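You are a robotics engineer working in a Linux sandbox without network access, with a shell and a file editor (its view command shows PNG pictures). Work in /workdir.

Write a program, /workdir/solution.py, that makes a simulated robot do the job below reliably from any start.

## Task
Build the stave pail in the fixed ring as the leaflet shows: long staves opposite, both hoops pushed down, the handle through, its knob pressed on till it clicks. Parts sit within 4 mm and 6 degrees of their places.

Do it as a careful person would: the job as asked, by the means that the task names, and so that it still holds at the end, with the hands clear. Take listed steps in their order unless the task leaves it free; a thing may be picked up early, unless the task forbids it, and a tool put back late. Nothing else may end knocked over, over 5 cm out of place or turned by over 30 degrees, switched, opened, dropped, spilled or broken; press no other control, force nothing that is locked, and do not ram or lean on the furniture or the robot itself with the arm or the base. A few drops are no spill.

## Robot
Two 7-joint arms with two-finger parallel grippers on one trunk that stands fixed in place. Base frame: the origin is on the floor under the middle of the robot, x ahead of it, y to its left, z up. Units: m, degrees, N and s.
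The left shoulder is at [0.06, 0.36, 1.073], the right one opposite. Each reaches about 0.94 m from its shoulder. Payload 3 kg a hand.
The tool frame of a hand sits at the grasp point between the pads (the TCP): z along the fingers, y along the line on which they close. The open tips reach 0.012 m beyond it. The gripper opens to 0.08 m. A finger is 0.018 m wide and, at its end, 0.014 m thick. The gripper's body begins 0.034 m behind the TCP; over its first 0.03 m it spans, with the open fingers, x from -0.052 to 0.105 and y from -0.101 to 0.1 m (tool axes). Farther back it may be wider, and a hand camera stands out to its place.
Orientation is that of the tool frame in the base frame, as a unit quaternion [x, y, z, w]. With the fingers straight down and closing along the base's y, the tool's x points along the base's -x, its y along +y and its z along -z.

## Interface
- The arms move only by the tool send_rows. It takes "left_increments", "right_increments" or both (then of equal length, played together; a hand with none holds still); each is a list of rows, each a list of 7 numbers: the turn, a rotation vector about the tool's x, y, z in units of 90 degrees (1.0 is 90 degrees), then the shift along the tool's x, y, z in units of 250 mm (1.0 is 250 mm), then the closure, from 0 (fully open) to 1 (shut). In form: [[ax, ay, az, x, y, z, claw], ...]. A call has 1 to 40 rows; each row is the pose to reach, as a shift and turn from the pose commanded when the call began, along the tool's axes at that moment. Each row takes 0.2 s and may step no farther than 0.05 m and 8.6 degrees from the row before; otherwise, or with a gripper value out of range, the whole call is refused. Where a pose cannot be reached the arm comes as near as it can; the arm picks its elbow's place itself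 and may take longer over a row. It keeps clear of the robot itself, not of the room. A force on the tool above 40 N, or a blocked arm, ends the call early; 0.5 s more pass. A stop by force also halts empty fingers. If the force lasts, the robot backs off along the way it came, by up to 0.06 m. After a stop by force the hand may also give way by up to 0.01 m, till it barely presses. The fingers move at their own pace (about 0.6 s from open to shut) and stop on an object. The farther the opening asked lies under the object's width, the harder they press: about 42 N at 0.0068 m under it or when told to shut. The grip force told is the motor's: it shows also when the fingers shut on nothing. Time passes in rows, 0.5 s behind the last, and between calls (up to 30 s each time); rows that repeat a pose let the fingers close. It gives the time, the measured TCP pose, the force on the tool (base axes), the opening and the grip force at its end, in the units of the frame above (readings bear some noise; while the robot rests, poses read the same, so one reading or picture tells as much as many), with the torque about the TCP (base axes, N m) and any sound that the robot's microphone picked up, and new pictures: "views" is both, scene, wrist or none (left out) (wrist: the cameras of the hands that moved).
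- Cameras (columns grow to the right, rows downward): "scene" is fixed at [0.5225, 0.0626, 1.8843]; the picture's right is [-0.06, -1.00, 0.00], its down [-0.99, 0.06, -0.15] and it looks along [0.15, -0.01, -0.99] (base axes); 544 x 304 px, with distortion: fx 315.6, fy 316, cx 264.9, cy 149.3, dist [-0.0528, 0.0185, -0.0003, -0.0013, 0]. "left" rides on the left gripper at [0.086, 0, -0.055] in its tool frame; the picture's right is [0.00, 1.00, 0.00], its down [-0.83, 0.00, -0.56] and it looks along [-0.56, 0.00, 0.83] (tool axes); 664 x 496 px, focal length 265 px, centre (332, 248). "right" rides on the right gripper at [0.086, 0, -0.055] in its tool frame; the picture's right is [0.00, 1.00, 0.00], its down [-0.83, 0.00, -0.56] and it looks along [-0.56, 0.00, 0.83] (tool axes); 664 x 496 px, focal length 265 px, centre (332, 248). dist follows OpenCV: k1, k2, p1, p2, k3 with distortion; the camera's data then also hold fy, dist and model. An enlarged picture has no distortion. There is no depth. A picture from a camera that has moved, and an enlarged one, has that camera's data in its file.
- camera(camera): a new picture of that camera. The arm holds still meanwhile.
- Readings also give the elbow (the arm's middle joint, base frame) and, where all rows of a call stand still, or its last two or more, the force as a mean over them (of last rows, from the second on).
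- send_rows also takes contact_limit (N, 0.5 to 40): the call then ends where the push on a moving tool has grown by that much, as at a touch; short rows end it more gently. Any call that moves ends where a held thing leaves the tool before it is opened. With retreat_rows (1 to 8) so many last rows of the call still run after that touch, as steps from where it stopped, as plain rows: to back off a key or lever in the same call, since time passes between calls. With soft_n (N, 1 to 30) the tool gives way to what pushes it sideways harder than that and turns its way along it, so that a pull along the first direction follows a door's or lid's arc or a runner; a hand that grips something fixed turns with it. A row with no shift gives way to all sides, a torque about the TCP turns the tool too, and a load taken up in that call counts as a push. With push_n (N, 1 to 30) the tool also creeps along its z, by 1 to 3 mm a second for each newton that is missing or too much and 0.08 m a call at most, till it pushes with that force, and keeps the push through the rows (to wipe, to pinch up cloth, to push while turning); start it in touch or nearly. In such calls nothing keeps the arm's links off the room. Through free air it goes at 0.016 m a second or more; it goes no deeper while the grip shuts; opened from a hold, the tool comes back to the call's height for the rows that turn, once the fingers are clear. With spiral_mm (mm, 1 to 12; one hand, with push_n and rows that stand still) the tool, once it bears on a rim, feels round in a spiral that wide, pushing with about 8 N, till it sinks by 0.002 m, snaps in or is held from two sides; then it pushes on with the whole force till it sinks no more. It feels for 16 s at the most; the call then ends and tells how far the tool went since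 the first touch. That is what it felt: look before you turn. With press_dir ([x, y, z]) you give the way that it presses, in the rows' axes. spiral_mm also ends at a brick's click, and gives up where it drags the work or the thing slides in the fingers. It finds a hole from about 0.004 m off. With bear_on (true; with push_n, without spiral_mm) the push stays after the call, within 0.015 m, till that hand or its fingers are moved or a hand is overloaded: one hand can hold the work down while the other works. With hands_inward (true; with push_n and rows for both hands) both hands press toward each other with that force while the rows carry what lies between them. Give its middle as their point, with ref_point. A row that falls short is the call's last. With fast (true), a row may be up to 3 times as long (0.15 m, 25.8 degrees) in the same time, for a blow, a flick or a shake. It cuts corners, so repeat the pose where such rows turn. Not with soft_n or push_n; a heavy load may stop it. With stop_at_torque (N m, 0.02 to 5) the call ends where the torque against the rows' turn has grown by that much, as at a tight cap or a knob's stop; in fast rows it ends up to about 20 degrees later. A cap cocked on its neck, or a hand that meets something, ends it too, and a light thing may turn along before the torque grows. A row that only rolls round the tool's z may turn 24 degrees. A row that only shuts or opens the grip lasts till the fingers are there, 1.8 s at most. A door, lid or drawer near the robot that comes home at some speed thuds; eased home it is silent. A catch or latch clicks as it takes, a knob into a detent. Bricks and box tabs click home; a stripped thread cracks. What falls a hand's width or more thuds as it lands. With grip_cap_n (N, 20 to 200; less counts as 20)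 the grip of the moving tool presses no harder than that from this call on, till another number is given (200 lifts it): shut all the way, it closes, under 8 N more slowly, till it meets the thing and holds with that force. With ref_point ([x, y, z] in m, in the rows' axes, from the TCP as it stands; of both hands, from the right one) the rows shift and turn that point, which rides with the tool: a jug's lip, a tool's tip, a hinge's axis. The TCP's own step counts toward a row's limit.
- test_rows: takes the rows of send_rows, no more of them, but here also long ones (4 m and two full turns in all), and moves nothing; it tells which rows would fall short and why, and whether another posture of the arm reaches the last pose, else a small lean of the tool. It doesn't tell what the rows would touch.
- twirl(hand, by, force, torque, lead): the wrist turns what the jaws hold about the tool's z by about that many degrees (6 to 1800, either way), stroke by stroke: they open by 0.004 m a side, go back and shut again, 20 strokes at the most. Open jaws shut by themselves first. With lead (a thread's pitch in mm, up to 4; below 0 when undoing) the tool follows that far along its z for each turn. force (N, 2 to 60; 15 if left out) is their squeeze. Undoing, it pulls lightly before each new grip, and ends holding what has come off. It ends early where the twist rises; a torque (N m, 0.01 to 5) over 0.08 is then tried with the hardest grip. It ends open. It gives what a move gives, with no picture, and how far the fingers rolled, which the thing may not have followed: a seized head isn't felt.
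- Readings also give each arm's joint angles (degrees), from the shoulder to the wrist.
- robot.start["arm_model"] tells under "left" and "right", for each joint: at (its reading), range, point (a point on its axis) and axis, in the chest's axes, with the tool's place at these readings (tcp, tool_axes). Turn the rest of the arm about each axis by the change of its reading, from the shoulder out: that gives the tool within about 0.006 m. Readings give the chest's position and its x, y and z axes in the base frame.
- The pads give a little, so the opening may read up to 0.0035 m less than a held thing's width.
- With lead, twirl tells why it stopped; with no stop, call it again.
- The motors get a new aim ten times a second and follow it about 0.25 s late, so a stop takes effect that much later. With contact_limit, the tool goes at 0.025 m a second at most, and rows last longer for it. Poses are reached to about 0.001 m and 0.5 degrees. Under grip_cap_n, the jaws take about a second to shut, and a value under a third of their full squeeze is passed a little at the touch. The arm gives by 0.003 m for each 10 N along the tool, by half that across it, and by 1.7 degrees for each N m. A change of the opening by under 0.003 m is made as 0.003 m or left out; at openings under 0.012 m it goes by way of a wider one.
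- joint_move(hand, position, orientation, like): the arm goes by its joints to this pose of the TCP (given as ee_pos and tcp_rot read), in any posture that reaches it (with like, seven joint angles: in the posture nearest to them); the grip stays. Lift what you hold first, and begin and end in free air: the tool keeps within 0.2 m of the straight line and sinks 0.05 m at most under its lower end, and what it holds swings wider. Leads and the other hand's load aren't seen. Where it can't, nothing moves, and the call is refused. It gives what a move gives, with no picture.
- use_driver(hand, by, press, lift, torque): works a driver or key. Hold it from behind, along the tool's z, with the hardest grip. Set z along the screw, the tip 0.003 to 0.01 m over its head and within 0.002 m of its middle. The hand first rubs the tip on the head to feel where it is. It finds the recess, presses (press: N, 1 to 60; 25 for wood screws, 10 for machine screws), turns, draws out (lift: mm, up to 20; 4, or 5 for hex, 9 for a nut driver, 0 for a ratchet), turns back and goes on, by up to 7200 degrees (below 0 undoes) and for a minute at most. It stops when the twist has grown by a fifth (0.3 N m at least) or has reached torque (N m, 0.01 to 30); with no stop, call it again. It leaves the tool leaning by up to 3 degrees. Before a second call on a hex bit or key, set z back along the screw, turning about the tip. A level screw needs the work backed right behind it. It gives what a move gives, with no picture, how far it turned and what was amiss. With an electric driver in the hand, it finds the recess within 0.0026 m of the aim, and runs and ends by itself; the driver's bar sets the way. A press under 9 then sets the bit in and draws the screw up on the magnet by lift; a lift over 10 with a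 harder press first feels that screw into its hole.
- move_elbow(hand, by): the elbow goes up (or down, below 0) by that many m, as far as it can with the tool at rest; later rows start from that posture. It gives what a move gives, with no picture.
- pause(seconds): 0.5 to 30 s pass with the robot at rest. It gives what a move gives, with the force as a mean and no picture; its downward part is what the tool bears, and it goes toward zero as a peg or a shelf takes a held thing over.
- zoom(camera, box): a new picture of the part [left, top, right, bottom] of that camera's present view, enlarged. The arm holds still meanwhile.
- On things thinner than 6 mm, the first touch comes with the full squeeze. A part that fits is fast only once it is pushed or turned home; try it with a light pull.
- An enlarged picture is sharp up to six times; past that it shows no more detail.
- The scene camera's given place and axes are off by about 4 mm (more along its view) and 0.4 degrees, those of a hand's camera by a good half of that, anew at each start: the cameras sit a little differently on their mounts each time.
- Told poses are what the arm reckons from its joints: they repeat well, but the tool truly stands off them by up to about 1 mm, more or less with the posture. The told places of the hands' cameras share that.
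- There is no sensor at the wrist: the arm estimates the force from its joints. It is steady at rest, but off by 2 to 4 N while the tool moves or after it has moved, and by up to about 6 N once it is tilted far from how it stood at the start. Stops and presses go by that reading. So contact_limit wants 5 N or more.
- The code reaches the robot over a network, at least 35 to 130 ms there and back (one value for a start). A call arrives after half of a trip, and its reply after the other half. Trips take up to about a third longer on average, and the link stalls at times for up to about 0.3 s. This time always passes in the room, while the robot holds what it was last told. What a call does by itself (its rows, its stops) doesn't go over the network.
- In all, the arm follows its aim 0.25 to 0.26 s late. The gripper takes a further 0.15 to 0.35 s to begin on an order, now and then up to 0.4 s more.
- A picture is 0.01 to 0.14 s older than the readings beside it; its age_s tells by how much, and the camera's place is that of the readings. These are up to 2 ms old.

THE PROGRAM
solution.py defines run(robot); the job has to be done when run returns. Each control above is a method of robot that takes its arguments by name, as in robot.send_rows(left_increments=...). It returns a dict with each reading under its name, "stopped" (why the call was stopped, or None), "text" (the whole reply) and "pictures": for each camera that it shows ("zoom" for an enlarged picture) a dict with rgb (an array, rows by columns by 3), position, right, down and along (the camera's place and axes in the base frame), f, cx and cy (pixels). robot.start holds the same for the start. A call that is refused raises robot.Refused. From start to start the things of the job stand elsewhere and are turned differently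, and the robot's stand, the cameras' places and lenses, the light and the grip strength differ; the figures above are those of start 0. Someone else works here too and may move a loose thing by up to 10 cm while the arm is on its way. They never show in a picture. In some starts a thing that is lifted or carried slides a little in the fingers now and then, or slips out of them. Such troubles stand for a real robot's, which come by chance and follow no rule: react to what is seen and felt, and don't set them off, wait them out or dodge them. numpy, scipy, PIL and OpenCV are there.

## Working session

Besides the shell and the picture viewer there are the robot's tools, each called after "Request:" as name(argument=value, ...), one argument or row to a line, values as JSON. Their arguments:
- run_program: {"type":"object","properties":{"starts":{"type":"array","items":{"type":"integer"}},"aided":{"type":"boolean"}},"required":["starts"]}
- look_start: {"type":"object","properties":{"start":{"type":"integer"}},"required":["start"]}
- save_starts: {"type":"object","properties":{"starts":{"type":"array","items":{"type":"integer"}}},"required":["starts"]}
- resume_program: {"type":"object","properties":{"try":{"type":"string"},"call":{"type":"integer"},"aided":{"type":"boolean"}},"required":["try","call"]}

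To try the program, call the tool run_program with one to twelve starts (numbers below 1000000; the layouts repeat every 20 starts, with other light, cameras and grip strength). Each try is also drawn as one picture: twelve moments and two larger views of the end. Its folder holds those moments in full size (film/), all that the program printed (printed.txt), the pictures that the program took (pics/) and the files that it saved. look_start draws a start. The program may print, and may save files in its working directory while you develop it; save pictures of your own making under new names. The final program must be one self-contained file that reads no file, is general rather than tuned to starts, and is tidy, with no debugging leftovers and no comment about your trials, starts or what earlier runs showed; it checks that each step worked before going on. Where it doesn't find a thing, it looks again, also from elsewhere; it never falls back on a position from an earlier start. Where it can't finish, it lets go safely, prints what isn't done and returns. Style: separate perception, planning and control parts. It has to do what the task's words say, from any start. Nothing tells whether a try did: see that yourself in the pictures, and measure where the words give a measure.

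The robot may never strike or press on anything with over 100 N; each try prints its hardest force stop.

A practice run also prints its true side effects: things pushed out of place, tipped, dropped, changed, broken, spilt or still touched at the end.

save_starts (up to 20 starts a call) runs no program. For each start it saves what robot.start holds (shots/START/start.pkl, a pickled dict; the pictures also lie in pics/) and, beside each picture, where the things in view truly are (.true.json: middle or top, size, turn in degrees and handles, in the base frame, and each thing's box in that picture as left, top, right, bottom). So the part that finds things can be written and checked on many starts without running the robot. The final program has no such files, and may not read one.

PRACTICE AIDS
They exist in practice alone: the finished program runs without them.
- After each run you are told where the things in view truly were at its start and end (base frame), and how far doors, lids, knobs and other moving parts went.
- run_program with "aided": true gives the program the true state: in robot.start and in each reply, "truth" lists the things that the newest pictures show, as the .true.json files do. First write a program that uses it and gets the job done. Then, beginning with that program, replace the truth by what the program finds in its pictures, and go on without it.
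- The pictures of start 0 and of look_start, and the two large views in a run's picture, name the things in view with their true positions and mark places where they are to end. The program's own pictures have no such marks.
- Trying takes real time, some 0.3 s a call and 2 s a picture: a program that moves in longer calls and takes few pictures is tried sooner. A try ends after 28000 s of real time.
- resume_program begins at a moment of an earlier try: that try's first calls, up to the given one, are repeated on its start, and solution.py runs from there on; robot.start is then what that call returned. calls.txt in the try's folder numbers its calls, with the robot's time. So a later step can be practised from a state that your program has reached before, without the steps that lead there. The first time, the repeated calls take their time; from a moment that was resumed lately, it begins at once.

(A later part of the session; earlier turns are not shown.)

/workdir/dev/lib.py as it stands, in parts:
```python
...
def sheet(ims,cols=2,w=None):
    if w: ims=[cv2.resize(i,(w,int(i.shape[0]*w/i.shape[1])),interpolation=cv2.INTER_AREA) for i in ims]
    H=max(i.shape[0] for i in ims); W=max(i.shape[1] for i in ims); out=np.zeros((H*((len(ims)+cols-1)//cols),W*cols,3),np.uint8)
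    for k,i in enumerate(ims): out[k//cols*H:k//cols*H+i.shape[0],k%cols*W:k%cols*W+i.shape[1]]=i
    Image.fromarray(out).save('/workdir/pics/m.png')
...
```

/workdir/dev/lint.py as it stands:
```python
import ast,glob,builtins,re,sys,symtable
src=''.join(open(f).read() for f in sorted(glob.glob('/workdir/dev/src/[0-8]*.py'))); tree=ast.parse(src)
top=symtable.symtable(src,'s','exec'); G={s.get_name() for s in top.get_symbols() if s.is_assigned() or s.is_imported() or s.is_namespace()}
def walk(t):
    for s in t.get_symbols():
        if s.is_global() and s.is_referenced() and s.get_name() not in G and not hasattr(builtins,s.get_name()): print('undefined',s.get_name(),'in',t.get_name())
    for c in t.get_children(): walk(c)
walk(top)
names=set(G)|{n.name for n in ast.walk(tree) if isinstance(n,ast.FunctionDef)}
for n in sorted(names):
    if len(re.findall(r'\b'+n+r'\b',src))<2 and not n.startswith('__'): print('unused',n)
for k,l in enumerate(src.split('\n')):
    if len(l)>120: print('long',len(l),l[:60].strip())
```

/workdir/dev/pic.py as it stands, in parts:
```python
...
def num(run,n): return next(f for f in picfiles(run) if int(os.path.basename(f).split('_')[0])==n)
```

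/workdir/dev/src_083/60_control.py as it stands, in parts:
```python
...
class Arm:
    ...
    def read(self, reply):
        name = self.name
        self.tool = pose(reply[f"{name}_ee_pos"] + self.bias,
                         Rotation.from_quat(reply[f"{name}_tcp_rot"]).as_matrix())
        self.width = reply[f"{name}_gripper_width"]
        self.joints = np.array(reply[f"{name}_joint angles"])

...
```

Request:
run_program(
  starts=[117,118,119,120,121,122,123,124,125,126],
)

```text
start 117: the program ran to its end; ended at 1400 s after 879 calls; force stops 0; side effects: none; picture: runs/083_start117/film.png
truly, at the start (base frame, m): long stave middle [0.854, -0.263, 0.843], turned -180.0 degrees; short stave middle [0.785, -0.18, 0.81], turned -180.0 degrees; short stave middle [0.785, -0.097, 0.81], turned -180.0 degrees; short stave middle [0.717, -0.263, 0.81], turned -180.0 degrees; short stave middle [0.717, -0.18, 0.81], turned -180.0 degrees; long stave middle [0.854, -0.097, 0.843], turned -180.0 degrees; short stave middle [0.717, -0.097, 0.81], turned -180.0 degrees; short stave middle [0.649, -0.263, 0.81], turned -180.0 degrees; short stave middle [0.649, -0.18, 0.81], turned -180.0 degrees; short stave middle [0.649, -0.097, 0.81], turned -180.0 degrees; broad hoop middle [0.943, 0.347, 0.749], turned -73.0 degrees; narrow hoop middle [0.701, 0.41, 0.746], turned -94.0 degrees; pail handle middle [0.644, 0.134, 0.758], turned 0.0 degrees; handle knob middle [0.724, -0.012, 0.75], turned 9.0 degrees; pail bottom middle [0.81, 0.1, 0.761], turned -90.0 degrees
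truly, at the end (base frame, m): long stave middle [0.811, 0.029, 0.85], turned -90.0 degrees; short stave middle [0.741, 0.123, 0.817], turned 162.0 degrees; short stave middle [0.741, 0.077, 0.817], turned -162.0 degrees; short stave middle [0.768, 0.16, 0.817], turned 126.0 degrees; short stave middle [0.767, 0.041, 0.817], turned -126.0 degrees; long stave middle [0.811, 0.172, 0.85], turned 90.0 degrees; short stave middle [0.853, 0.041, 0.817], turned -55.0 degrees; short stave middle [0.854, 0.159, 0.817], turned 54.0 degrees; short stave middle [0.88, 0.122, 0.817], turned 17.0 degrees; short stave middle [0.88, 0.077, 0.817], turned -19.0 degrees; broad hoop middle [0.811, 0.101, 0.792], turned -122.0 degrees; narrow hoop middle [0.811, 0.101, 0.853], turned 6.0 degrees; pail handle middle [0.811, 0.103, 0.919], turned 0.0 degrees; handle knob middle [0.811, 0.016, 0.919], turned 180.0 degrees
The stave stands 8 mm high; trying again
The pail is built.

start 118: the program ran to its end; ended at 1847 s after 1157 calls; force stops 0; side effects: none; picture: runs/083_start118/film.png
truly, at the start (base frame, m): long stave middle [0.854, -0.263, 0.843], turned -180.0 degrees; short stave middle [0.785, -0.18, 0.81], turned -180.0 degrees; short stave middle [0.785, -0.097, 0.81], turned -180.0 degrees; short stave middle [0.717, -0.263, 0.81], turned -180.0 degrees; short stave middle [0.717, -0.18, 0.81], turned -180.0 degrees; long stave middle [0.854, -0.097, 0.843], turned -180.0 degrees; short stave middle [0.717, -0.097, 0.81], turned -180.0 degrees; short stave middle [0.649, -0.263, 0.81], turned -180.0 degrees; short stave middle [0.649, -0.18, 0.81], turned -180.0 degrees; short stave middle [0.649, -0.097, 0.81], turned -180.0 degrees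; broad hoop middle [0.905, 0.332, 0.749], turned -95.0 degrees; narrow hoop middle [0.675, 0.34, 0.746], turned -89.0 degrees; pail handle middle [0.644, 0.134, 0.758], turned 0.0 degrees; handle knob middle [0.675, 0.017, 0.75], turned -1.0 degrees; pail bottom middle [0.81, 0.1, 0.761], turned -90.0 degrees
truly, at the end (base frame, m): long stave middle [0.808, 0.028, 0.85], turned -91.0 degrees; short stave middle [0.741, 0.124, 0.817], turned 162.0 degrees; short stave middle [0.74, 0.078, 0.817], turned -162.0 degrees; short stave middle [0.768, 0.161, 0.817], turned 125.0 degrees; short stave middle [0.766, 0.041, 0.817], turned -126.0 degrees; long stave middle [0.812, 0.172, 0.85], turned 89.0 degrees; short stave middle [0.88, 0.121, 0.817], turned 17.0 degrees; short stave middle [0.854, 0.158, 0.817], turned 54.0 degrees; short stave middle [0.879, 0.076, 0.817], turned -19.0 degrees; short stave middle [0.852, 0.04, 0.817], turned -55.0 degrees; broad hoop middle [0.809, 0.101, 0.792], turned -116.0 degrees; narrow hoop middle [0.809, 0.1, 0.853], turned 9.0 degrees; pail handle middle [0.81, 0.103, 0.919], turned -2.0 degrees; handle knob middle [0.807, 0.015, 0.919], turned -2.0 degrees
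Standing the staves: it slipped out of the fingers; looking them over
A stave lies out of the hands' reach; drawing it nearer
A stave has fallen; picking it up
The pail is built.

start 119: the program ran to its end; ended at 3374 s after 1632 calls; force stops 0; side effects: none; picture: runs/083_start119/film.png
truly, at the start (base frame, m): long stave middle [0.854, -0.263, 0.843], turned -180.0 degrees; short stave middle [0.785, -0.18, 0.81], turned -180.0 degrees; short stave middle [0.785, -0.097, 0.81], turned -180.0 degrees; short stave middle [0.717, -0.263, 0.81], turned -180.0 degrees; short stave middle [0.717, -0.18, 0.81], turned -180.0 degrees; long stave middle [0.854, -0.097, 0.843], turned -180.0 degrees; short stave middle [0.717, -0.097, 0.81], turned -180.0 degrees; short stave middle [0.649, -0.263, 0.81], turned -180.0 degrees; short stave middle [0.649, -0.18, 0.81], turned -180.0 degrees; short stave middle [0.649, -0.097, 0.81], turned -180.0 degrees; broad hoop middle [0.901, 0.374, 0.749], turned -97.0 degrees; narrow hoop middle [0.693, 0.467, 0.746], turned -87.0 degrees; pail handle middle [0.644, 0.134, 0.758], turned 0.0 degrees; handle knob middle [0.696, -0.016, 0.75], turned -24.0 degrees; pail bottom middle [0.81, 0.1, 0.761], turned -90.0 degrees
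truly, at the end (base frame, m): long stave middle [0.81, 0.028, 0.85], turned -91.0 degrees; short stave middle [0.62, 0.245, 0.747], turned 25.0 degrees; short stave middle [0.74, 0.122, 0.817], turned 162.0 degrees; short stave middle [0.74, 0.076, 0.817], turned -161.0 degrees; short stave middle [0.767, 0.159, 0.817], turned 127.0 degrees; long stave middle [0.809, 0.173, 0.85], turned 91.0 degrees; short stave middle [0.88, 0.075, 0.817], turned -19.0 degrees; short stave middle [0.767, 0.04, 0.817], turned -126.0 degrees; short stave middle [0.853, 0.039, 0.817], turned -55.0 degrees; short stave middle [0.839, 0.137, 0.777], turned -122.0 degrees; broad hoop middle [0.901, 0.374, 0.749], turned -97.0 degrees; narrow hoop middle [0.693, 0.467, 0.746], turned -87.0 degrees; pail handle middle [0.645, 0.132, 0.758], turned -1.0 degrees; handle knob middle [0.696, -0.016, 0.75], turned -24.0 degrees
Standing the staves: it slipped out of the fingers; looking them over
A stave leans; setting it upright
Standing the staves: a stave is lost or lies where no hand can take it; looking them over
Standing the staves: a stave is lost or lies where no hand can take it; looking them over
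Standing the staves: a stave is lost or lies where no hand can take it; looking them over
Standing the staves: a stave is lost or lies where no hand can take it; looking them over
Standing the staves: it slipped out of the fingers; looking them over
Standing the staves: a stave is lost or lies where no hand can take it; looking them over
The stave stands 8 mm high; trying again
The stave stands 8 mm high; trying again
The stave stands 7 mm high; trying again
The stave stands 10 mm high; trying again
The stave stands 8 mm high; trying again
Standing the staves: its tongue does not find the groove; looking them over
Standing the staves: a stave is lost or lies where no hand can take it; looking them over
Standing the staves: a stave is lost or lies where no hand can take it; looking them over
Standing the staves: it slipped out of the fingers; looking them over
Standing the staves: a stave is lost or lies where no hand can take it; looking them over
Stopping: no further stave gets into the ring. Not done: standing the staves in the ring, fitting the broad hoop, fitting the narrow hoop, setting the staves straight, putting the handle through, pressing the knob on, checking the staves, checking the handle.

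start 120: the program ran to its end; ended at 2013 s after 1232 calls; force stops 0; side effects: none; picture: runs/083_start120/film.png
truly, at the start (base frame, m): long stave middle [0.854, -0.263, 0.843], turned -180.0 degrees; short stave middle [0.785, -0.18, 0.81], turned -180.0 degrees; short stave middle [0.785, -0.097, 0.81], turned -180.0 degrees; short stave middle [0.717, -0.263, 0.81], turned -180.0 degrees; short stave middle [0.717, -0.18, 0.81], turned -180.0 degrees; long stave middle [0.854, -0.097, 0.843], turned -180.0 degrees; short stave middle [0.717, -0.097, 0.81], turned -180.0 degrees; short stave middle [0.649, -0.263, 0.81], turned -180.0 degrees; short stave middle [0.649, -0.18, 0.81], turned -180.0 degrees; short stave middle [0.649, -0.097, 0.81], turned -180.0 degrees; broad hoop middle [0.87, 0.335, 0.749], turned -90.0 degrees; narrow hoop middle [0.761, 0.514, 0.746], turned -86.0 degrees; pail handle middle [0.644, 0.134, 0.758], turned 0.0 degrees; handle knob middle [0.674, -0.003, 0.75], turned 25.0 degrees; pail bottom middle [0.81, 0.1, 0.761], turned -90.0 degrees
truly, at the end (base frame, m): long stave middle [0.811, 0.028, 0.85], turned -89.0 degrees; short stave middle [0.741, 0.123, 0.817], turned 162.0 degrees; short stave middle [0.741, 0.076, 0.817], turned -161.0 degrees; short stave middle [0.768, 0.159, 0.817], turned 126.0 degrees; short stave middle [0.768, 0.04, 0.817], turned -125.0 degrees; long stave middle [0.811, 0.172, 0.85], turned 90.0 degrees; short stave middle [0.854, 0.041, 0.817], turned -54.0 degrees; short stave middle [0.854, 0.159, 0.817], turned 54.0 degrees; short stave middle [0.881, 0.123, 0.817], turned 18.0 degrees; short stave middle [0.88, 0.077, 0.817], turned -18.0 degrees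; broad hoop middle [0.81, 0.1, 0.792], turned -100.0 degrees; narrow hoop middle [0.81, 0.1, 0.853], turned -48.0 degrees; pail handle middle [0.811, 0.103, 0.919], turned -1.0 degrees; handle knob middle [0.81, 0.015, 0.919], turned 179.0 degrees
Standing the staves: as it is held, there is no way down to the stave's place; looking them over
Standing the staves: as it is held, there is no way down to the stave's place; looking them over
The stave stands 8 mm high; trying again
The stave stands 14 mm high; trying again
The stave stands 15 mm high; trying again
The stave stands 15 mm high; trying again
The stave stands 12 mm high; trying again
The stave stands 15 mm high; trying again
Standing the staves: its tongue does not find the groove; looking them over
A stave leans; setting it upright
The pail is built.

start 121: the program ran to its end; ended at 1399 s after 910 calls; force stops 0; side effects: none; picture: runs/083_start121/film.png
truly, at the start (base frame, m): long stave middle [0.854, -0.263, 0.843], turned -180.0 degrees; short stave middle [0.785, -0.18, 0.81], turned -180.0 degrees; short stave middle [0.785, -0.097, 0.81], turned -180.0 degrees; short stave middle [0.717, -0.263, 0.81], turned -180.0 degrees; short stave middle [0.717, -0.18, 0.81], turned -180.0 degrees; long stave middle [0.854, -0.097, 0.843], turned -180.0 degrees; short stave middle [0.717, -0.097, 0.81], turned -180.0 degrees; short stave middle [0.649, -0.263, 0.81], turned -180.0 degrees; short stave middle [0.649, -0.18, 0.81], turned -180.0 degrees; short stave middle [0.649, -0.097, 0.81], turned -180.0 degrees; broad hoop middle [0.87, 0.335, 0.749], turned -90.0 degrees; narrow hoop middle [0.688, 0.414, 0.746], turned -86.0 degrees; pail handle middle [0.644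, 0.134, 0.758], turned 0.0 degrees; handle knob middle [0.671, 0.014, 0.75], turned -19.0 degrees; pail bottom middle [0.81, 0.1, 0.761], turned -90.0 degrees
truly, at the end (base frame, m): long stave middle [0.811, 0.028, 0.85], turned -90.0 degrees; short stave middle [0.741, 0.123, 0.817], turned 162.0 degrees; short stave middle [0.741, 0.077, 0.817], turned -162.0 degrees; short stave middle [0.767, 0.16, 0.817], turned 125.0 degrees; short stave middle [0.767, 0.04, 0.817], turned -126.0 degrees; long stave middle [0.81, 0.171, 0.85], turned 90.0 degrees; short stave middle [0.88, 0.123, 0.817], turned 18.0 degrees; short stave middle [0.853, 0.159, 0.817], turned 54.0 degrees; short stave middle [0.88, 0.078, 0.817], turned -18.0 degrees; short stave middle [0.854, 0.041, 0.817], turned -54.0 degrees; broad hoop middle [0.81, 0.1, 0.792], turned -99.0 degrees; narrow hoop middle [0.81, 0.1, 0.853], turned 14.0 degrees; pail handle middle [0.811, 0.103, 0.919], turned 0.0 degrees; handle knob middle [0.81, 0.015, 0.919], turned 180.0 degrees
The pail is built.

start 122: the program ran to its end; ended at 2389 s after 1551 calls; force stops 0; side effects: none; picture: runs/083_start122/film.png
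truly, at the start (base frame, m): long stave middle [0.854, -0.263, 0.843], turned -180.0 degrees; short stave middle [0.785, -0.18, 0.81], turned -180.0 degrees; short stave middle [0.785, -0.097, 0.81], turned -180.0 degrees; short stave middle [0.717, -0.263, 0.81], turned -180.0 degrees; short stave middle [0.717, -0.18, 0.81], turned -180.0 degrees; long stave middle [0.854, -0.097, 0.843], turned -180.0 degrees; short stave middle [0.717, -0.097, 0.81], turned -180.0 degrees; short stave middle [0.649, -0.263, 0.81], turned -180.0 degrees; short stave middle [0.649, -0.18, 0.81], turned -180.0 degrees; short stave middle [0.649, -0.097, 0.81], turned -180.0 degrees; broad hoop middle [0.882, 0.308, 0.749], turned -89.0 degrees; narrow hoop middle [0.685, 0.489, 0.746], turned -94.0 degrees; pail handle middle [0.644, 0.134, 0.758], turned 0.0 degrees; handle knob middle [0.639, -0.006, 0.75], turned -2.0 degrees; pail bottom middle [0.81, 0.1, 0.761], turned -90.0 degrees
truly, at the end (base frame, m): long stave middle [0.811, 0.028, 0.85], turned -90.0 degrees; short stave middle [0.74, 0.121, 0.817], turned 162.0 degrees; short stave middle [0.741, 0.076, 0.817], turned -162.0 degrees; short stave middle [0.767, 0.158, 0.817], turned 126.0 degrees; short stave middle [0.768, 0.04, 0.817], turned -126.0 degrees; long stave middle [0.812, 0.172, 0.85], turned 90.0 degrees; short stave middle [0.854, 0.04, 0.817], turned -54.0 degrees; short stave middle [0.855, 0.159, 0.817], turned 53.0 degrees; short stave middle [0.881, 0.122, 0.817], turned 17.0 degrees; short stave middle [0.88, 0.077, 0.817], turned -18.0 degrees; broad hoop middle [0.811, 0.1, 0.792], turned -101.0 degrees; narrow hoop middle [0.811, 0.1, 0.853], turned 105.0 degrees; pail handle middle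 [0.812, 0.103, 0.919], turned 0.0 degrees; handle knob middle [0.812, 0.015, 0.919], turned 0.0 degrees
Standing the staves: a stave does not stand in the groove; looking them over
A stave has fallen; picking it up
The stave stands 18 mm high; trying again
The stave stands 18 mm high; trying again
The bottom has shifted; dragging it back
A stave leans; setting it upright
Standing the staves: it slipped out of the fingers; looking them over
Standing the staves: as it is held, there is no way down to the stave's place; looking them over
Putting the handle through: the handle meets something
The pail is built.

start 123: the program ran to its end; ended at 1537 s after 1028 calls; force stops 0; side effects: none; picture: runs/083_start123/film.png
truly, at the start (base frame, m): long stave middle [0.854, -0.263, 0.843], turned -180.0 degrees; short stave middle [0.785, -0.18, 0.81], turned -180.0 degrees; short stave middle [0.785, -0.097, 0.81], turned -180.0 degrees; short stave middle [0.717, -0.263, 0.81], turned -180.0 degrees; short stave middle [0.717, -0.18, 0.81], turned -180.0 degrees; long stave middle [0.854, -0.097, 0.843], turned -180.0 degrees; short stave middle [0.717, -0.097, 0.81], turned -180.0 degrees; short stave middle [0.649, -0.263, 0.81], turned -180.0 degrees; short stave middle [0.649, -0.18, 0.81], turned -180.0 degrees; short stave middle [0.649, -0.097, 0.81], turned -180.0 degrees; broad hoop middle [0.876, 0.328, 0.749], turned -88.0 degrees; narrow hoop middle [0.692, 0.483, 0.746], turned -90.0 degrees; pail handle middle [0.644, 0.134, 0.758], turned 0.0 degrees; handle knob middle [0.693, -0.025, 0.75], turned -7.0 degrees; pail bottom middle [0.81, 0.1, 0.761], turned -90.0 degrees
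truly, at the end (base frame, m): long stave middle [0.81, 0.028, 0.85], turned -89.0 degrees; short stave middle [0.74, 0.121, 0.817], turned 162.0 degrees; short stave middle [0.74, 0.076, 0.817], turned -161.0 degrees; short stave middle [0.767, 0.159, 0.817], turned 126.0 degrees; short stave middle [0.767, 0.04, 0.817], turned -125.0 degrees; long stave middle [0.81, 0.172, 0.85], turned 89.0 degrees; short stave middle [0.853, 0.04, 0.817], turned -54.0 degrees; short stave middle [0.854, 0.159, 0.817], turned 53.0 degrees; short stave middle [0.88, 0.122, 0.817], turned 18.0 degrees; short stave middle [0.88, 0.077, 0.817], turned -18.0 degrees; broad hoop middle [0.81, 0.1, 0.792], turned -99.0 degrees; narrow hoop middle [0.809, 0.1, 0.853], turned 20.0 degrees; pail handle middle [0.81, 0.103, 0.919], turned 0.0 degrees; handle knob middle [0.81, 0.015, 0.919], turned 0.0 degrees
Standing the staves: as it is held, there is no way down to the stave's place; looking them over
Picking up a part: it slipped out of the fingers
The pail is built.

start 124: the program ran to its end; ended at 1428 s after 924 calls; force stops 0; side effects: none; picture: runs/083_start124/film.png
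truly, at the start (base frame, m): long stave middle [0.854, -0.263, 0.843], turned -180.0 degrees; short stave middle [0.785, -0.18, 0.81], turned -180.0 degrees; short stave middle [0.785, -0.097, 0.81], turned -180.0 degrees; short stave middle [0.717, -0.263, 0.81], turned -180.0 degrees; short stave middle [0.717, -0.18, 0.81], turned -180.0 degrees; long stave middle [0.854, -0.097, 0.843], turned -180.0 degrees; short stave middle [0.717, -0.097, 0.81], turned -180.0 degrees; short stave middle [0.649, -0.263, 0.81], turned -180.0 degrees; short stave middle [0.649, -0.18, 0.81], turned -180.0 degrees; short stave middle [0.649, -0.097, 0.81], turned -180.0 degrees; broad hoop middle [0.882, 0.335, 0.749], turned -87.0 degrees; narrow hoop middle [0.686, 0.45, 0.746], turned -98.0 degrees; pail handle middle [0.644, 0.134, 0.758], turned 0.0 degrees; handle knob middle [0.681, 0.003, 0.75], turned 25.0 degrees; pail bottom middle [0.81, 0.1, 0.761], turned -90.0 degrees
truly, at the end (base frame, m): long stave middle [0.81, 0.028, 0.85], turned -90.0 degrees; short stave middle [0.741, 0.124, 0.817], turned 162.0 degrees; short stave middle [0.741, 0.077, 0.817], turned -162.0 degrees; short stave middle [0.768, 0.16, 0.817], turned 126.0 degrees; short stave middle [0.767, 0.04, 0.817], turned -126.0 degrees; long stave middle [0.811, 0.172, 0.85], turned 89.0 degrees; short stave middle [0.853, 0.041, 0.817], turned -53.0 degrees; short stave middle [0.854, 0.159, 0.817], turned 54.0 degrees; short stave middle [0.88, 0.122, 0.817], turned 18.0 degrees; short stave middle [0.88, 0.077, 0.817], turned -18.0 degrees; broad hoop middle [0.81, 0.1, 0.792], turned -108.0 degrees; narrow hoop middle [0.81, 0.1, 0.853], turned 101.0 degrees; pail handle middle [0.81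, 0.103, 0.919], turned -1.0 degrees; handle knob middle [0.809, 0.015, 0.919], turned 179.0 degrees
The pail is built.

start 125: the program ran to its end; ended at 1383 s after 918 calls; force stops 0; side effects: none; picture: runs/083_start125/film.png
truly, at the start (base frame, m): long stave middle [0.854, -0.263, 0.843], turned -180.0 degrees; short stave middle [0.785, -0.18, 0.81], turned -180.0 degrees; short stave middle [0.785, -0.097, 0.81], turned -180.0 degrees; short stave middle [0.717, -0.263, 0.81], turned -180.0 degrees; short stave middle [0.717, -0.18, 0.81], turned -180.0 degrees; long stave middle [0.854, -0.097, 0.843], turned -180.0 degrees; short stave middle [0.717, -0.097, 0.81], turned -180.0 degrees; short stave middle [0.649, -0.263, 0.81], turned -180.0 degrees; short stave middle [0.649, -0.18, 0.81], turned -180.0 degrees; short stave middle [0.649, -0.097, 0.81], turned -180.0 degrees; broad hoop middle [0.925, 0.348, 0.749], turned -99.0 degrees; narrow hoop middle [0.708, 0.396, 0.746], turned -96.0 degrees; pail handle middle [0.644, 0.134, 0.758], turned 0.0 degrees; handle knob middle [0.603, 0.009, 0.75], turned 9.0 degrees; pail bottom middle [0.81, 0.1, 0.761], turned -90.0 degrees
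truly, at the end (base frame, m): long stave middle [0.811, 0.029, 0.85], turned -90.0 degrees; short stave middle [0.741, 0.122, 0.817], turned 162.0 degrees; short stave middle [0.741, 0.077, 0.817], turned -162.0 degrees; short stave middle [0.767, 0.159, 0.817], turned 126.0 degrees; short stave middle [0.768, 0.041, 0.817], turned -126.0 degrees; long stave middle [0.811, 0.172, 0.85], turned 90.0 degrees; short stave middle [0.854, 0.041, 0.817], turned -54.0 degrees; short stave middle [0.854, 0.159, 0.817], turned 54.0 degrees; short stave middle [0.88, 0.123, 0.817], turned 18.0 degrees; short stave middle [0.88, 0.077, 0.817], turned -18.0 degrees; broad hoop middle [0.81, 0.1, 0.792], turned -118.0 degrees; narrow hoop middle [0.81, 0.1, 0.853], turned 4.0 degrees; pail handle middle [0.81, 0.103, 0.919], turned 0.0 degrees; handle knob middle [0.809, 0.015, 0.919], turned 0.0 degrees
The pail is built.

start 126: the program ran to its end; ended at 1515 s after 975 calls; force stops 0; side effects: none; picture: runs/083_start126/film.png
truly, at the start (base frame, m): long stave middle [0.854, -0.263, 0.843], turned -180.0 degrees; short stave middle [0.785, -0.18, 0.81], turned -180.0 degrees; short stave middle [0.785, -0.097, 0.81], turned -180.0 degrees; short stave middle [0.717, -0.263, 0.81], turned -180.0 degrees; short stave middle [0.717, -0.18, 0.81], turned -180.0 degrees; long stave middle [0.854, -0.097, 0.843], turned -180.0 degrees; short stave middle [0.717, -0.097, 0.81], turned -180.0 degrees; short stave middle [0.649, -0.263, 0.81], turned -180.0 degrees; short stave middle [0.649, -0.18, 0.81], turned -180.0 degrees; short stave middle [0.649, -0.097, 0.81], turned -180.0 degrees; broad hoop middle [0.889, 0.372, 0.749], turned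 -98.0 degrees; narrow hoop middle [0.669, 0.491, 0.746], turned -90.0 degrees; pail handle middle [0.644, 0.134, 0.758], turned 0.0 degrees; handle knob middle [0.599, -0.008, 0.75], turned 1.0 degrees; pail bottom middle [0.81, 0.1, 0.761], turned -90.0 degrees
truly, at the end (base frame, m): long stave middle [0.811, 0.028, 0.85], turned -90.0 degrees; short stave middle [0.74, 0.122, 0.817], turned 162.0 degrees; short stave middle [0.74, 0.077, 0.817], turned -162.0 degrees; short stave middle [0.768, 0.16, 0.817], turned 126.0 degrees; short stave middle [0.767, 0.04, 0.817], turned -126.0 degrees; long stave middle [0.811, 0.172, 0.85], turned 89.0 degrees; short stave middle [0.88, 0.122, 0.817], turned 18.0 degrees; short stave middle [0.853, 0.159, 0.817], turned 54.0 degrees; short stave middle [0.88, 0.077, 0.817], turned -18.0 degrees; short stave middle [0.853, 0.04, 0.817], turned -54.0 degrees; broad hoop middle [0.81, 0.1, 0.792], turned -118.0 degrees; narrow hoop middle [0.811, 0.1, 0.853], turned 21.0 degrees; pail handle middle [0.81, 0.104, 0.919], turned 0.0 degrees; handle knob middle [0.81, 0.016, 0.919], turned 0.0 degrees
Standing the staves: it slipped out of the fingers; looking them over
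The pail is built.
```

```bash
cd /workdir; md5sum solution.py dev/solution_083.py runs/083_start126/solution.py; python3 dev/lint.py; ls runs/083_start119/film; ls runs/083_start119/pics | wc -l
```

```text
b7a3fe729aa5cf9f79879df6123dfc8b  solution.py
b7a3fe729aa5cf9f79879df6123dfc8b  dev/solution_083.py
b7a3fe729aa5cf9f79879df6123dfc8b  runs/083_start126/solution.py
00_0s.png
01_77s.png
02_134s.png
03_267s.png
04_456s.png
05_831s.png
06_1047s.png
07_1490s.png
08_1854s.png
09_2577s.png
10_3020s.png
11_3374s.png
594
```

View /workdir/runs/083_start119/film.png

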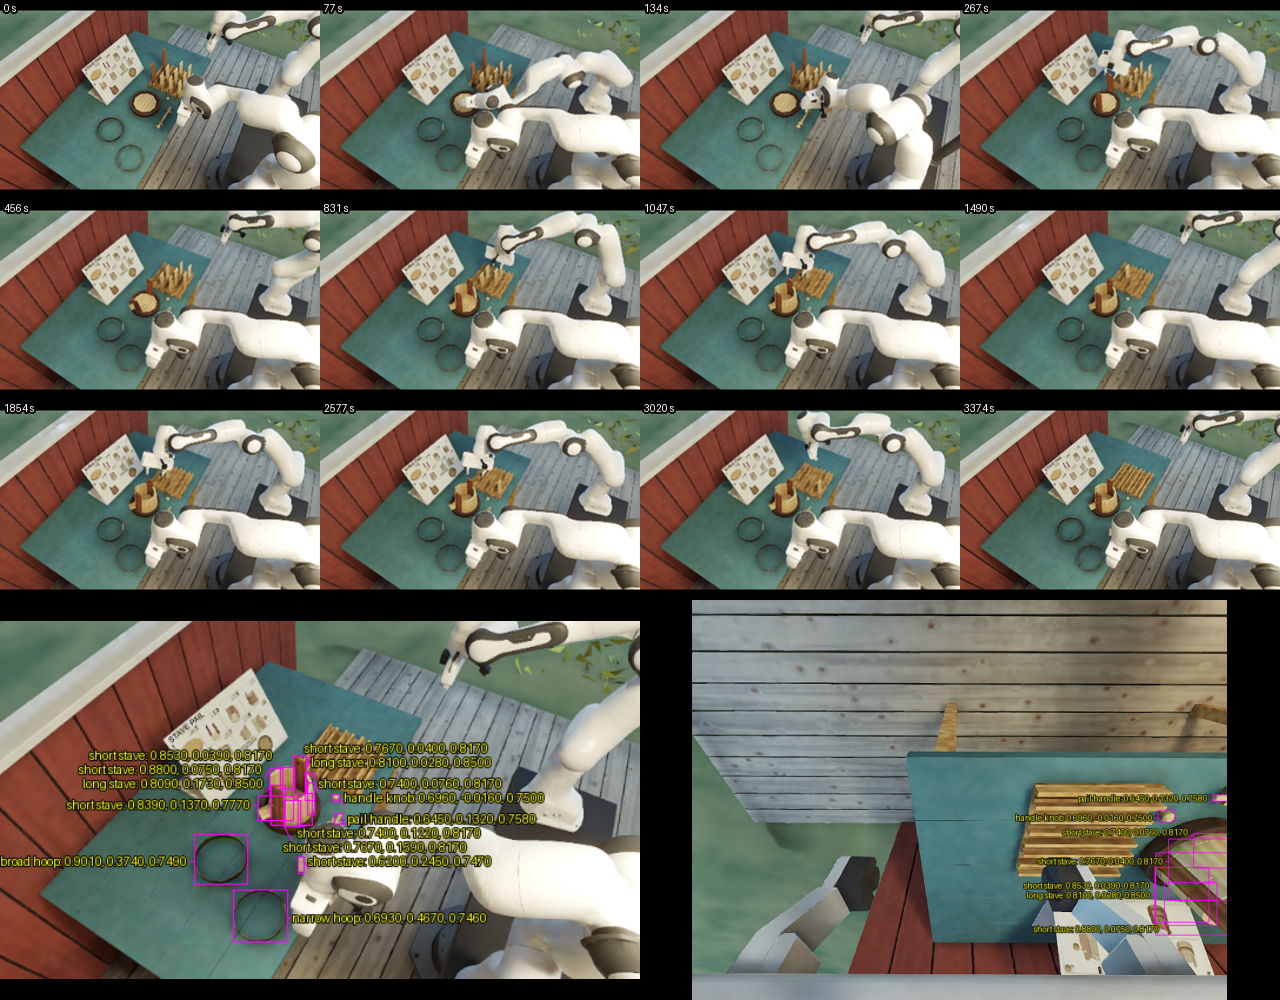

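View /workdir/runs/083_start122/film.png

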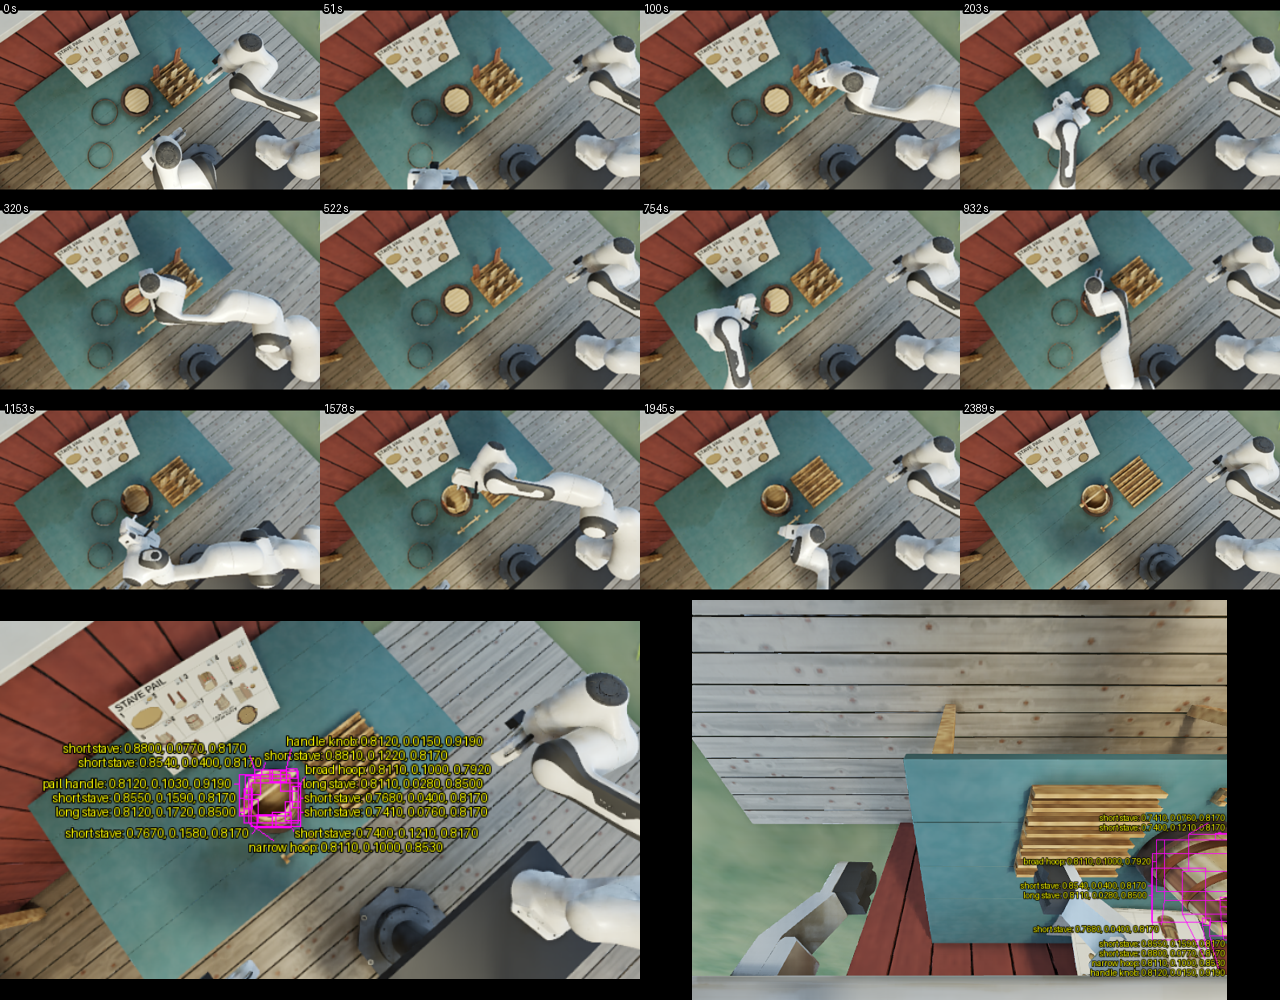

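```bash
cd /workdir; cat /tmp/c.py; cat dev/pic.py; ls runs/083_start119/pics | grep png | tr '\n' ' ' | cut -c1-6000; cat runs/083_start119/printed.txt | head -30
```

```text
exec(open('/workdir/dev/lib.py').read())
import os
run=sys.argv[1]; a,b=int(sys.argv[2]),int(sys.argv[3]); cols=int(sys.argv[4]); w=int(sys.argv[5])
fs=sorted(glob.glob(f'/workdir/runs/{run}/pics/*.png'),key=lambda f:int(os.path.basename(f).split('_')[0]))
fs=[f for f in fs if a<=int(os.path.basename(f).split('_')[0])<=b]
ims=[]
for f in fs:
    im=np.array(Image.open(f).convert('RGB')); cv2.putText(im,os.path.basename(f)[:-4],(10,40),0,1.3,(255,255,0),3); ims.append(im)
print([os.path.basename(f) for f in fs]); sheet(ims,cols,w=w)
exec(open('/workdir/dev/lib.py').read())
import os
MOUNT=pose([0.086,0,-0.055],frame(np.array([-0.56,0,0.83]),np.array([-0.83,0,-0.56])))
def picfiles(run): return sorted(glob.glob(f'/workdir/runs/{run}/pics/*.png'),key=lambda f:int(os.path.basename(f).split('_')[0]))
def loadpic(f):
    p=json.load(open(f[:-4]+'.json')); p['rgb']=np.array(Image.open(f).convert('RGB')); return p
def viewof(f,cal=(np.zeros(3),np.eye(4)),width=0.08):
    p=loadpic(f); cam=shifted(camera_pose(p),cal[0]); return View(p,cam@cal[1],Body(finger_shape(width),cam@inverse(MOUNT)))
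def cals(run):
    z=[f for f in picfiles(run) if 'zoom' in f]; out=[]
    for fs in (z[:6],z[6:12]):
        P,C=calibrate([viewof(f) for f in fs],PAIL); out.append((PAIL[:3,3]-P[:3,3],C))
    return out
def num(run,n): return next(f for f in picfiles(run) if int(os.path.basename(f).split('_')[0])==n)
000_left.png 000_right.png 000_scene.png 010_left.png 016_zoom.png 019_zoom.png 022_zoom.png 028_zoom.png 034_zoom.png 040_zoom.png 054_zoom.png 060_zoom.png 068_zoom.png 074_zoom.png 080_zoom.png 086_zoom.png 092_zoom.png 098_zoom.png 1011_right.png 1016_right.png 1021_right.png 1026_right.png 1032_right.png 1033_zoom.png 1039_right.png 1040_zoom.png 1045_right.png 1046_zoom.png 1056_zoom.png 105_zoom.png 1061_zoom.png 1066_zoom.png 1076_zoom.png 1088_right.png 1093_right.png 1098_right.png 1103_right.png 1109_right.png 1110_zoom.png 1116_right.png 1117_zoom.png 1122_right.png 1123_zoom.png 1133_right.png 1139_right.png 113_left.png 1144_right.png 1149_right.png 1154_right.png 1155_zoom.png 1160_right.png 1161_zoom.png 1166_right.png 1167_zoom.png 1172_zoom.png 1177_zoom.png 1182_zoom.png 1188_zoom.png 1199_zoom.png 119_zoom.png 1208_zoom.png 1210_zoom.png 1216_zoom.png 1222_zoom.png 1228_zoom.png 1234_zoom.png 1246_zoom.png 1248_zoom.png 125_zoom.png 1270_right.png 1275_right.png 1280_right.png 1285_right.png 1290_right.png 1291_zoom.png 1296_right.png 1297_zoom.png 1302_right.png 1303_zoom.png 130_left.png 1313_zoom.png 1318_zoom.png 1323_zoom.png 1333_zoom.png 1345_right.png 1350_right.png 1355_right.png 1360_right.png 1365_right.png 1366_zoom.png 136_zoom.png 1371_right.png 1372_zoom.png 1378_right.png 1379_zoom.png 1384_zoom.png 1389_zoom.png 1394_zoom.png 1405_right.png 1410_right.png 1415_right.png 1420_right.png 1424_right.png 1425_zoom.png 142_zoom.png 1431_right.png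 1432_zoom.png 1437_right.png 1438_zoom.png 1448_zoom.png 1453_zoom.png 1458_zoom.png 1468_zoom.png 1480_right.png 1485_right.png 1490_right.png 1495_right.png 149_zoom.png 1500_right.png 1501_zoom.png 1507_right.png 1508_zoom.png 1513_right.png 1514_zoom.png 1519_zoom.png 1524_zoom.png 1529_zoom.png 1539_right.png 1545_right.png 1550_right.png 1555_right.png 1560_right.png 1561_zoom.png 1566_right.png 1567_zoom.png 1572_right.png 1573_zoom.png 1578_zoom.png 1589_zoom.png 158_zoom.png 1605_right.png 160_zoom.png 1610_right.png 1615_right.png 1620_right.png 1625_right.png 1626_zoom.png 1631_right.png 1632_zoom.png 1639_right.png 1640_zoom.png 1650_zoom.png 1655_zoom.png 1660_zoom.png 1669_zoom.png 1675_zoom.png 1681_zoom.png 1687_zoom.png 1692_zoom.png 1697_zoom.png 1702_zoom.png 183_zoom.png 184_zoom.png 198_zoom.png 209_zoom.png 218_zoom.png 220_zoom.png 242_zoom.png 243_zoom.png 256_zoom.png 266_zoom.png 281_right.png 287_right.png 292_right.png 297_right.png 302_right.png 303_zoom.png 309_right.png 310_zoom.png 315_right.png 316_zoom.png 327_zoom.png 332_zoom.png 336_zoom.png 346_zoom.png 351_zoom.png 355_zoom.png 376_zoom.png 381_zoom.png 388_zoom.png 396_zoom.png 402_zoom.png 416_zoom.png 420_zoom.png 429_zoom.png 431_zoom.png 442_zoom.png 454_zoom.png 462_zoom.png 464_zoom.png 477_zoom.png 484_zoom.png 494_zoom.png 496_zoom.png 510_zoom.png 516_zoom.png 525_zoom.png 527_zoom.png 537_zoom.png 544_zoom.png 552_zoom.png 554_zoom.png 566_zoom.png 578_right.png 583_right.png 588_right.png 593_right.png 598_right.png 599_zoom.png 604_right.png 605_zoom.png 610_right.png 611_zoom.png 617_zoom.png 622_zoom.png 627_zoom.png 638_right.png 643_right.png 648_right.png 653_right.png 658_right.png 659_zoom.png 664_right.png 665_zoom.png 670_right.png 671_zoom.png 682_zoom.png 687_zoom.png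 690_zoom.png 700_zoom.png 712_right.png 717_right.png 722_right.png 727_right.png 732_right.png 733_zoom.png 738_right.png 739_zoom.png 744_right.png 745_zoom.png 756_zoom.png 761_zoom.png 766_zoom.png 776_zoom.png 788_right.png 793_right.png 798_right.png 803_right.png 808_right.png 809_zoom.png 815_right.png 816_zoom.png 821_right.png 822_zoom.png 831_zoom.png 836_zoom.png 841_zoom.png 851_zoom.png 863_right.png 868_right.png 873_right.png 878_right.png 883_right.png 884_zoom.png 889_right.png 890_zoom.png 895_right.png 896_zoom.png 906_right.png 911_right.png 917_right.png 922_right.png 927_right.png 928_zoom.png 933_right.png 934_zoom.png 939_right.png 940_zoom.png 945_zoom.png 950_zoom.png 955_zoom.png 961_zoom.png 967_zoom.png 975_zoom.png 977_zoom.png 987_zoom.png 998_zoom.png 
Standing the staves: it slipped out of the fingers; looking them over
A stave leans; setting it upright
Standing the staves: a stave is lost or lies where no hand can take it; looking them over
Standing the staves: a stave is lost or lies where no hand can take it; looking them over
Standing the staves: a stave is lost or lies where no hand can take it; looking them over
Standing the staves: a stave is lost or lies where no hand can take it; looking them over
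Standing the staves: it slipped out of the fingers; looking them over
Standing the staves: a stave is lost or lies where no hand can take it; looking them over
The stave stands 8 mm high; trying again
The stave stands 8 mm high; trying again
The stave stands 7 mm high; trying again
The stave stands 10 mm high; trying again
The stave stands 8 mm high; trying again
Standing the staves: its tongue does not find the groove; looking them over
Standing the staves: a stave is lost or lies where no hand can take it; looking them over
Standing the staves: a stave is lost or lies where no hand can take it; looking them over
Standing the staves: it slipped out of the fingers; looking them over
Standing the staves: a stave is lost or lies where no hand can take it; looking them over
Stopping: no further stave gets into the ring. Not done: standing the staves in the ring, fitting the broad hoop, fitting the narrow hoop, setting the staves straight, putting the handle through, pressing the knob on, checking the staves, checking the handle.
```

```bash
cd /workdir; rm -f pics/m.png; cat > /tmp/c2.py <<'E'
exec(open('/workdir/dev/pic.py').read())
run=sys.argv[1]; cols=int(sys.argv[2]); w=int(sys.argv[3]); ims=[]
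for n in sys.argv[4:]:
    f=num(run,int(n)); im=np.array(Image.open(f).convert('RGB')); cv2.putText(im,os.path.basename(f)[:-4],(10,40),0,1.3,(255,255,0),3); ims.append(im)
sheet(ims,cols,w=w)
E
python3 /tmp/c2.py 083_start119 4 400 266 302 310 327 346 605 617 884 940 950 1640 1655 1669 1675 1687 1702
```

```text
(no output)
```

View /workdir/pics/m.png

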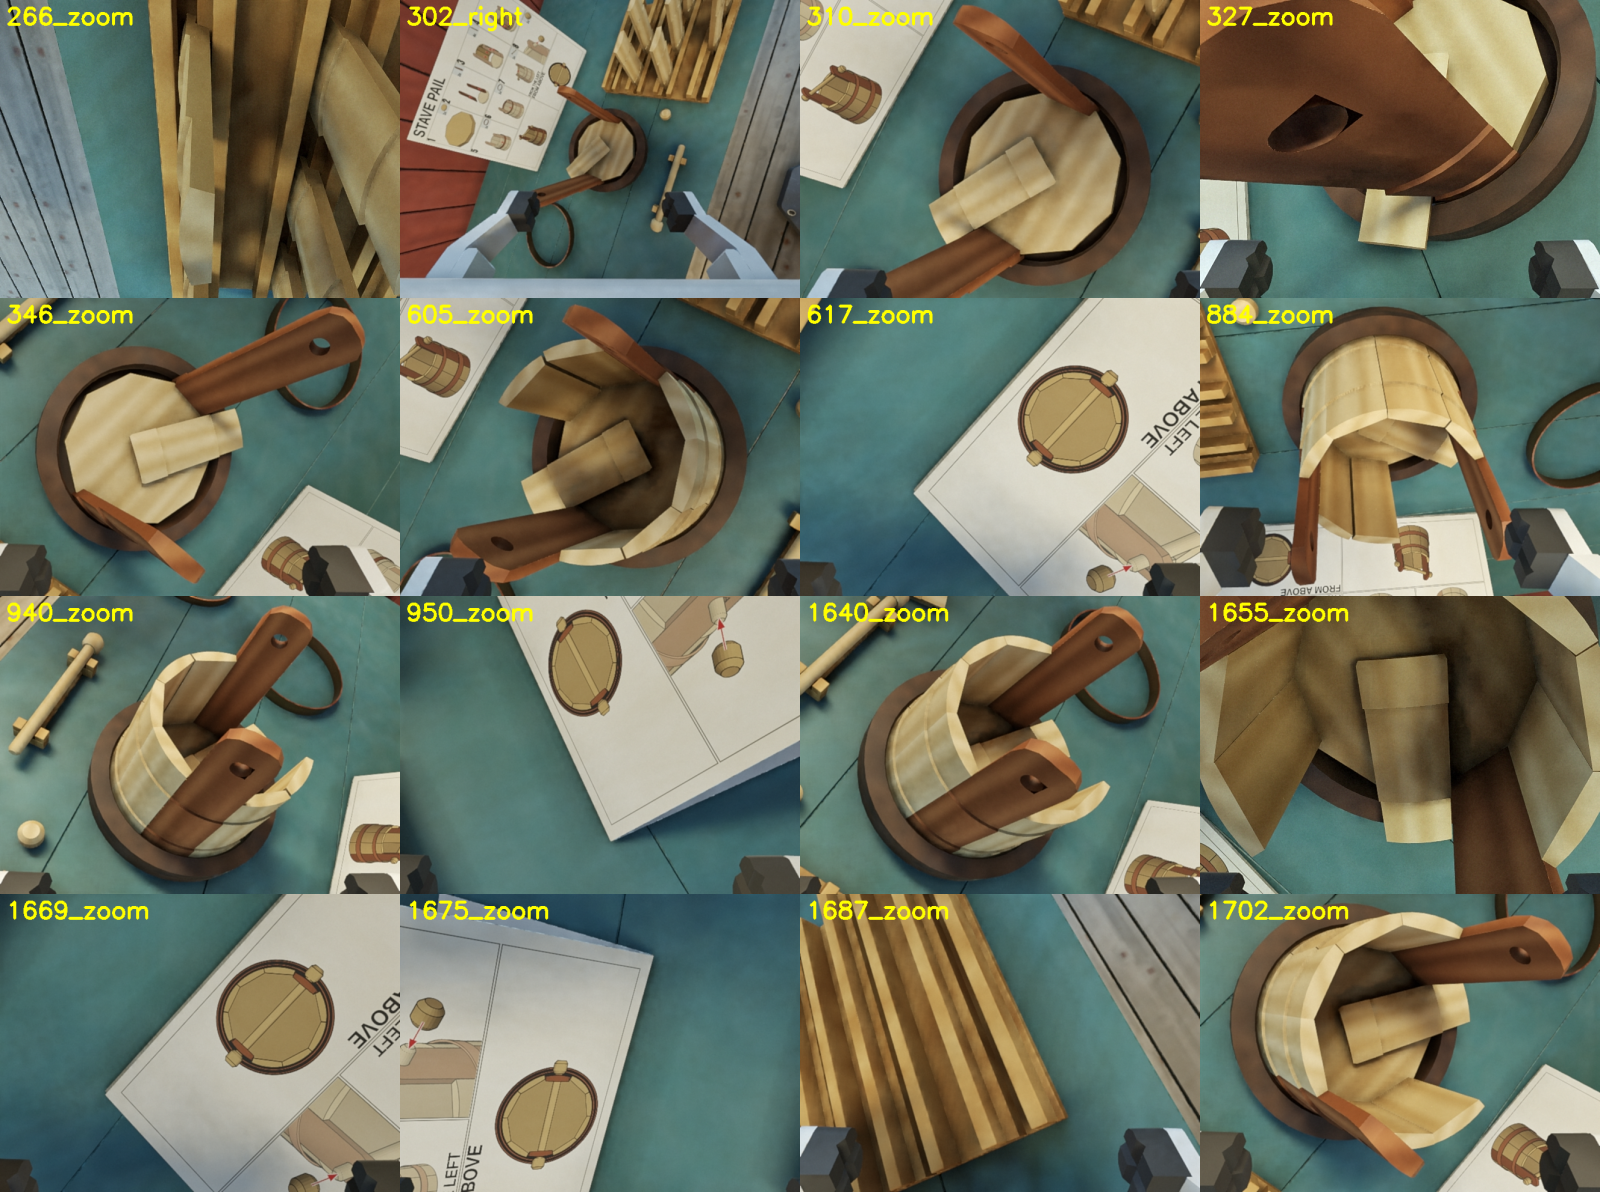

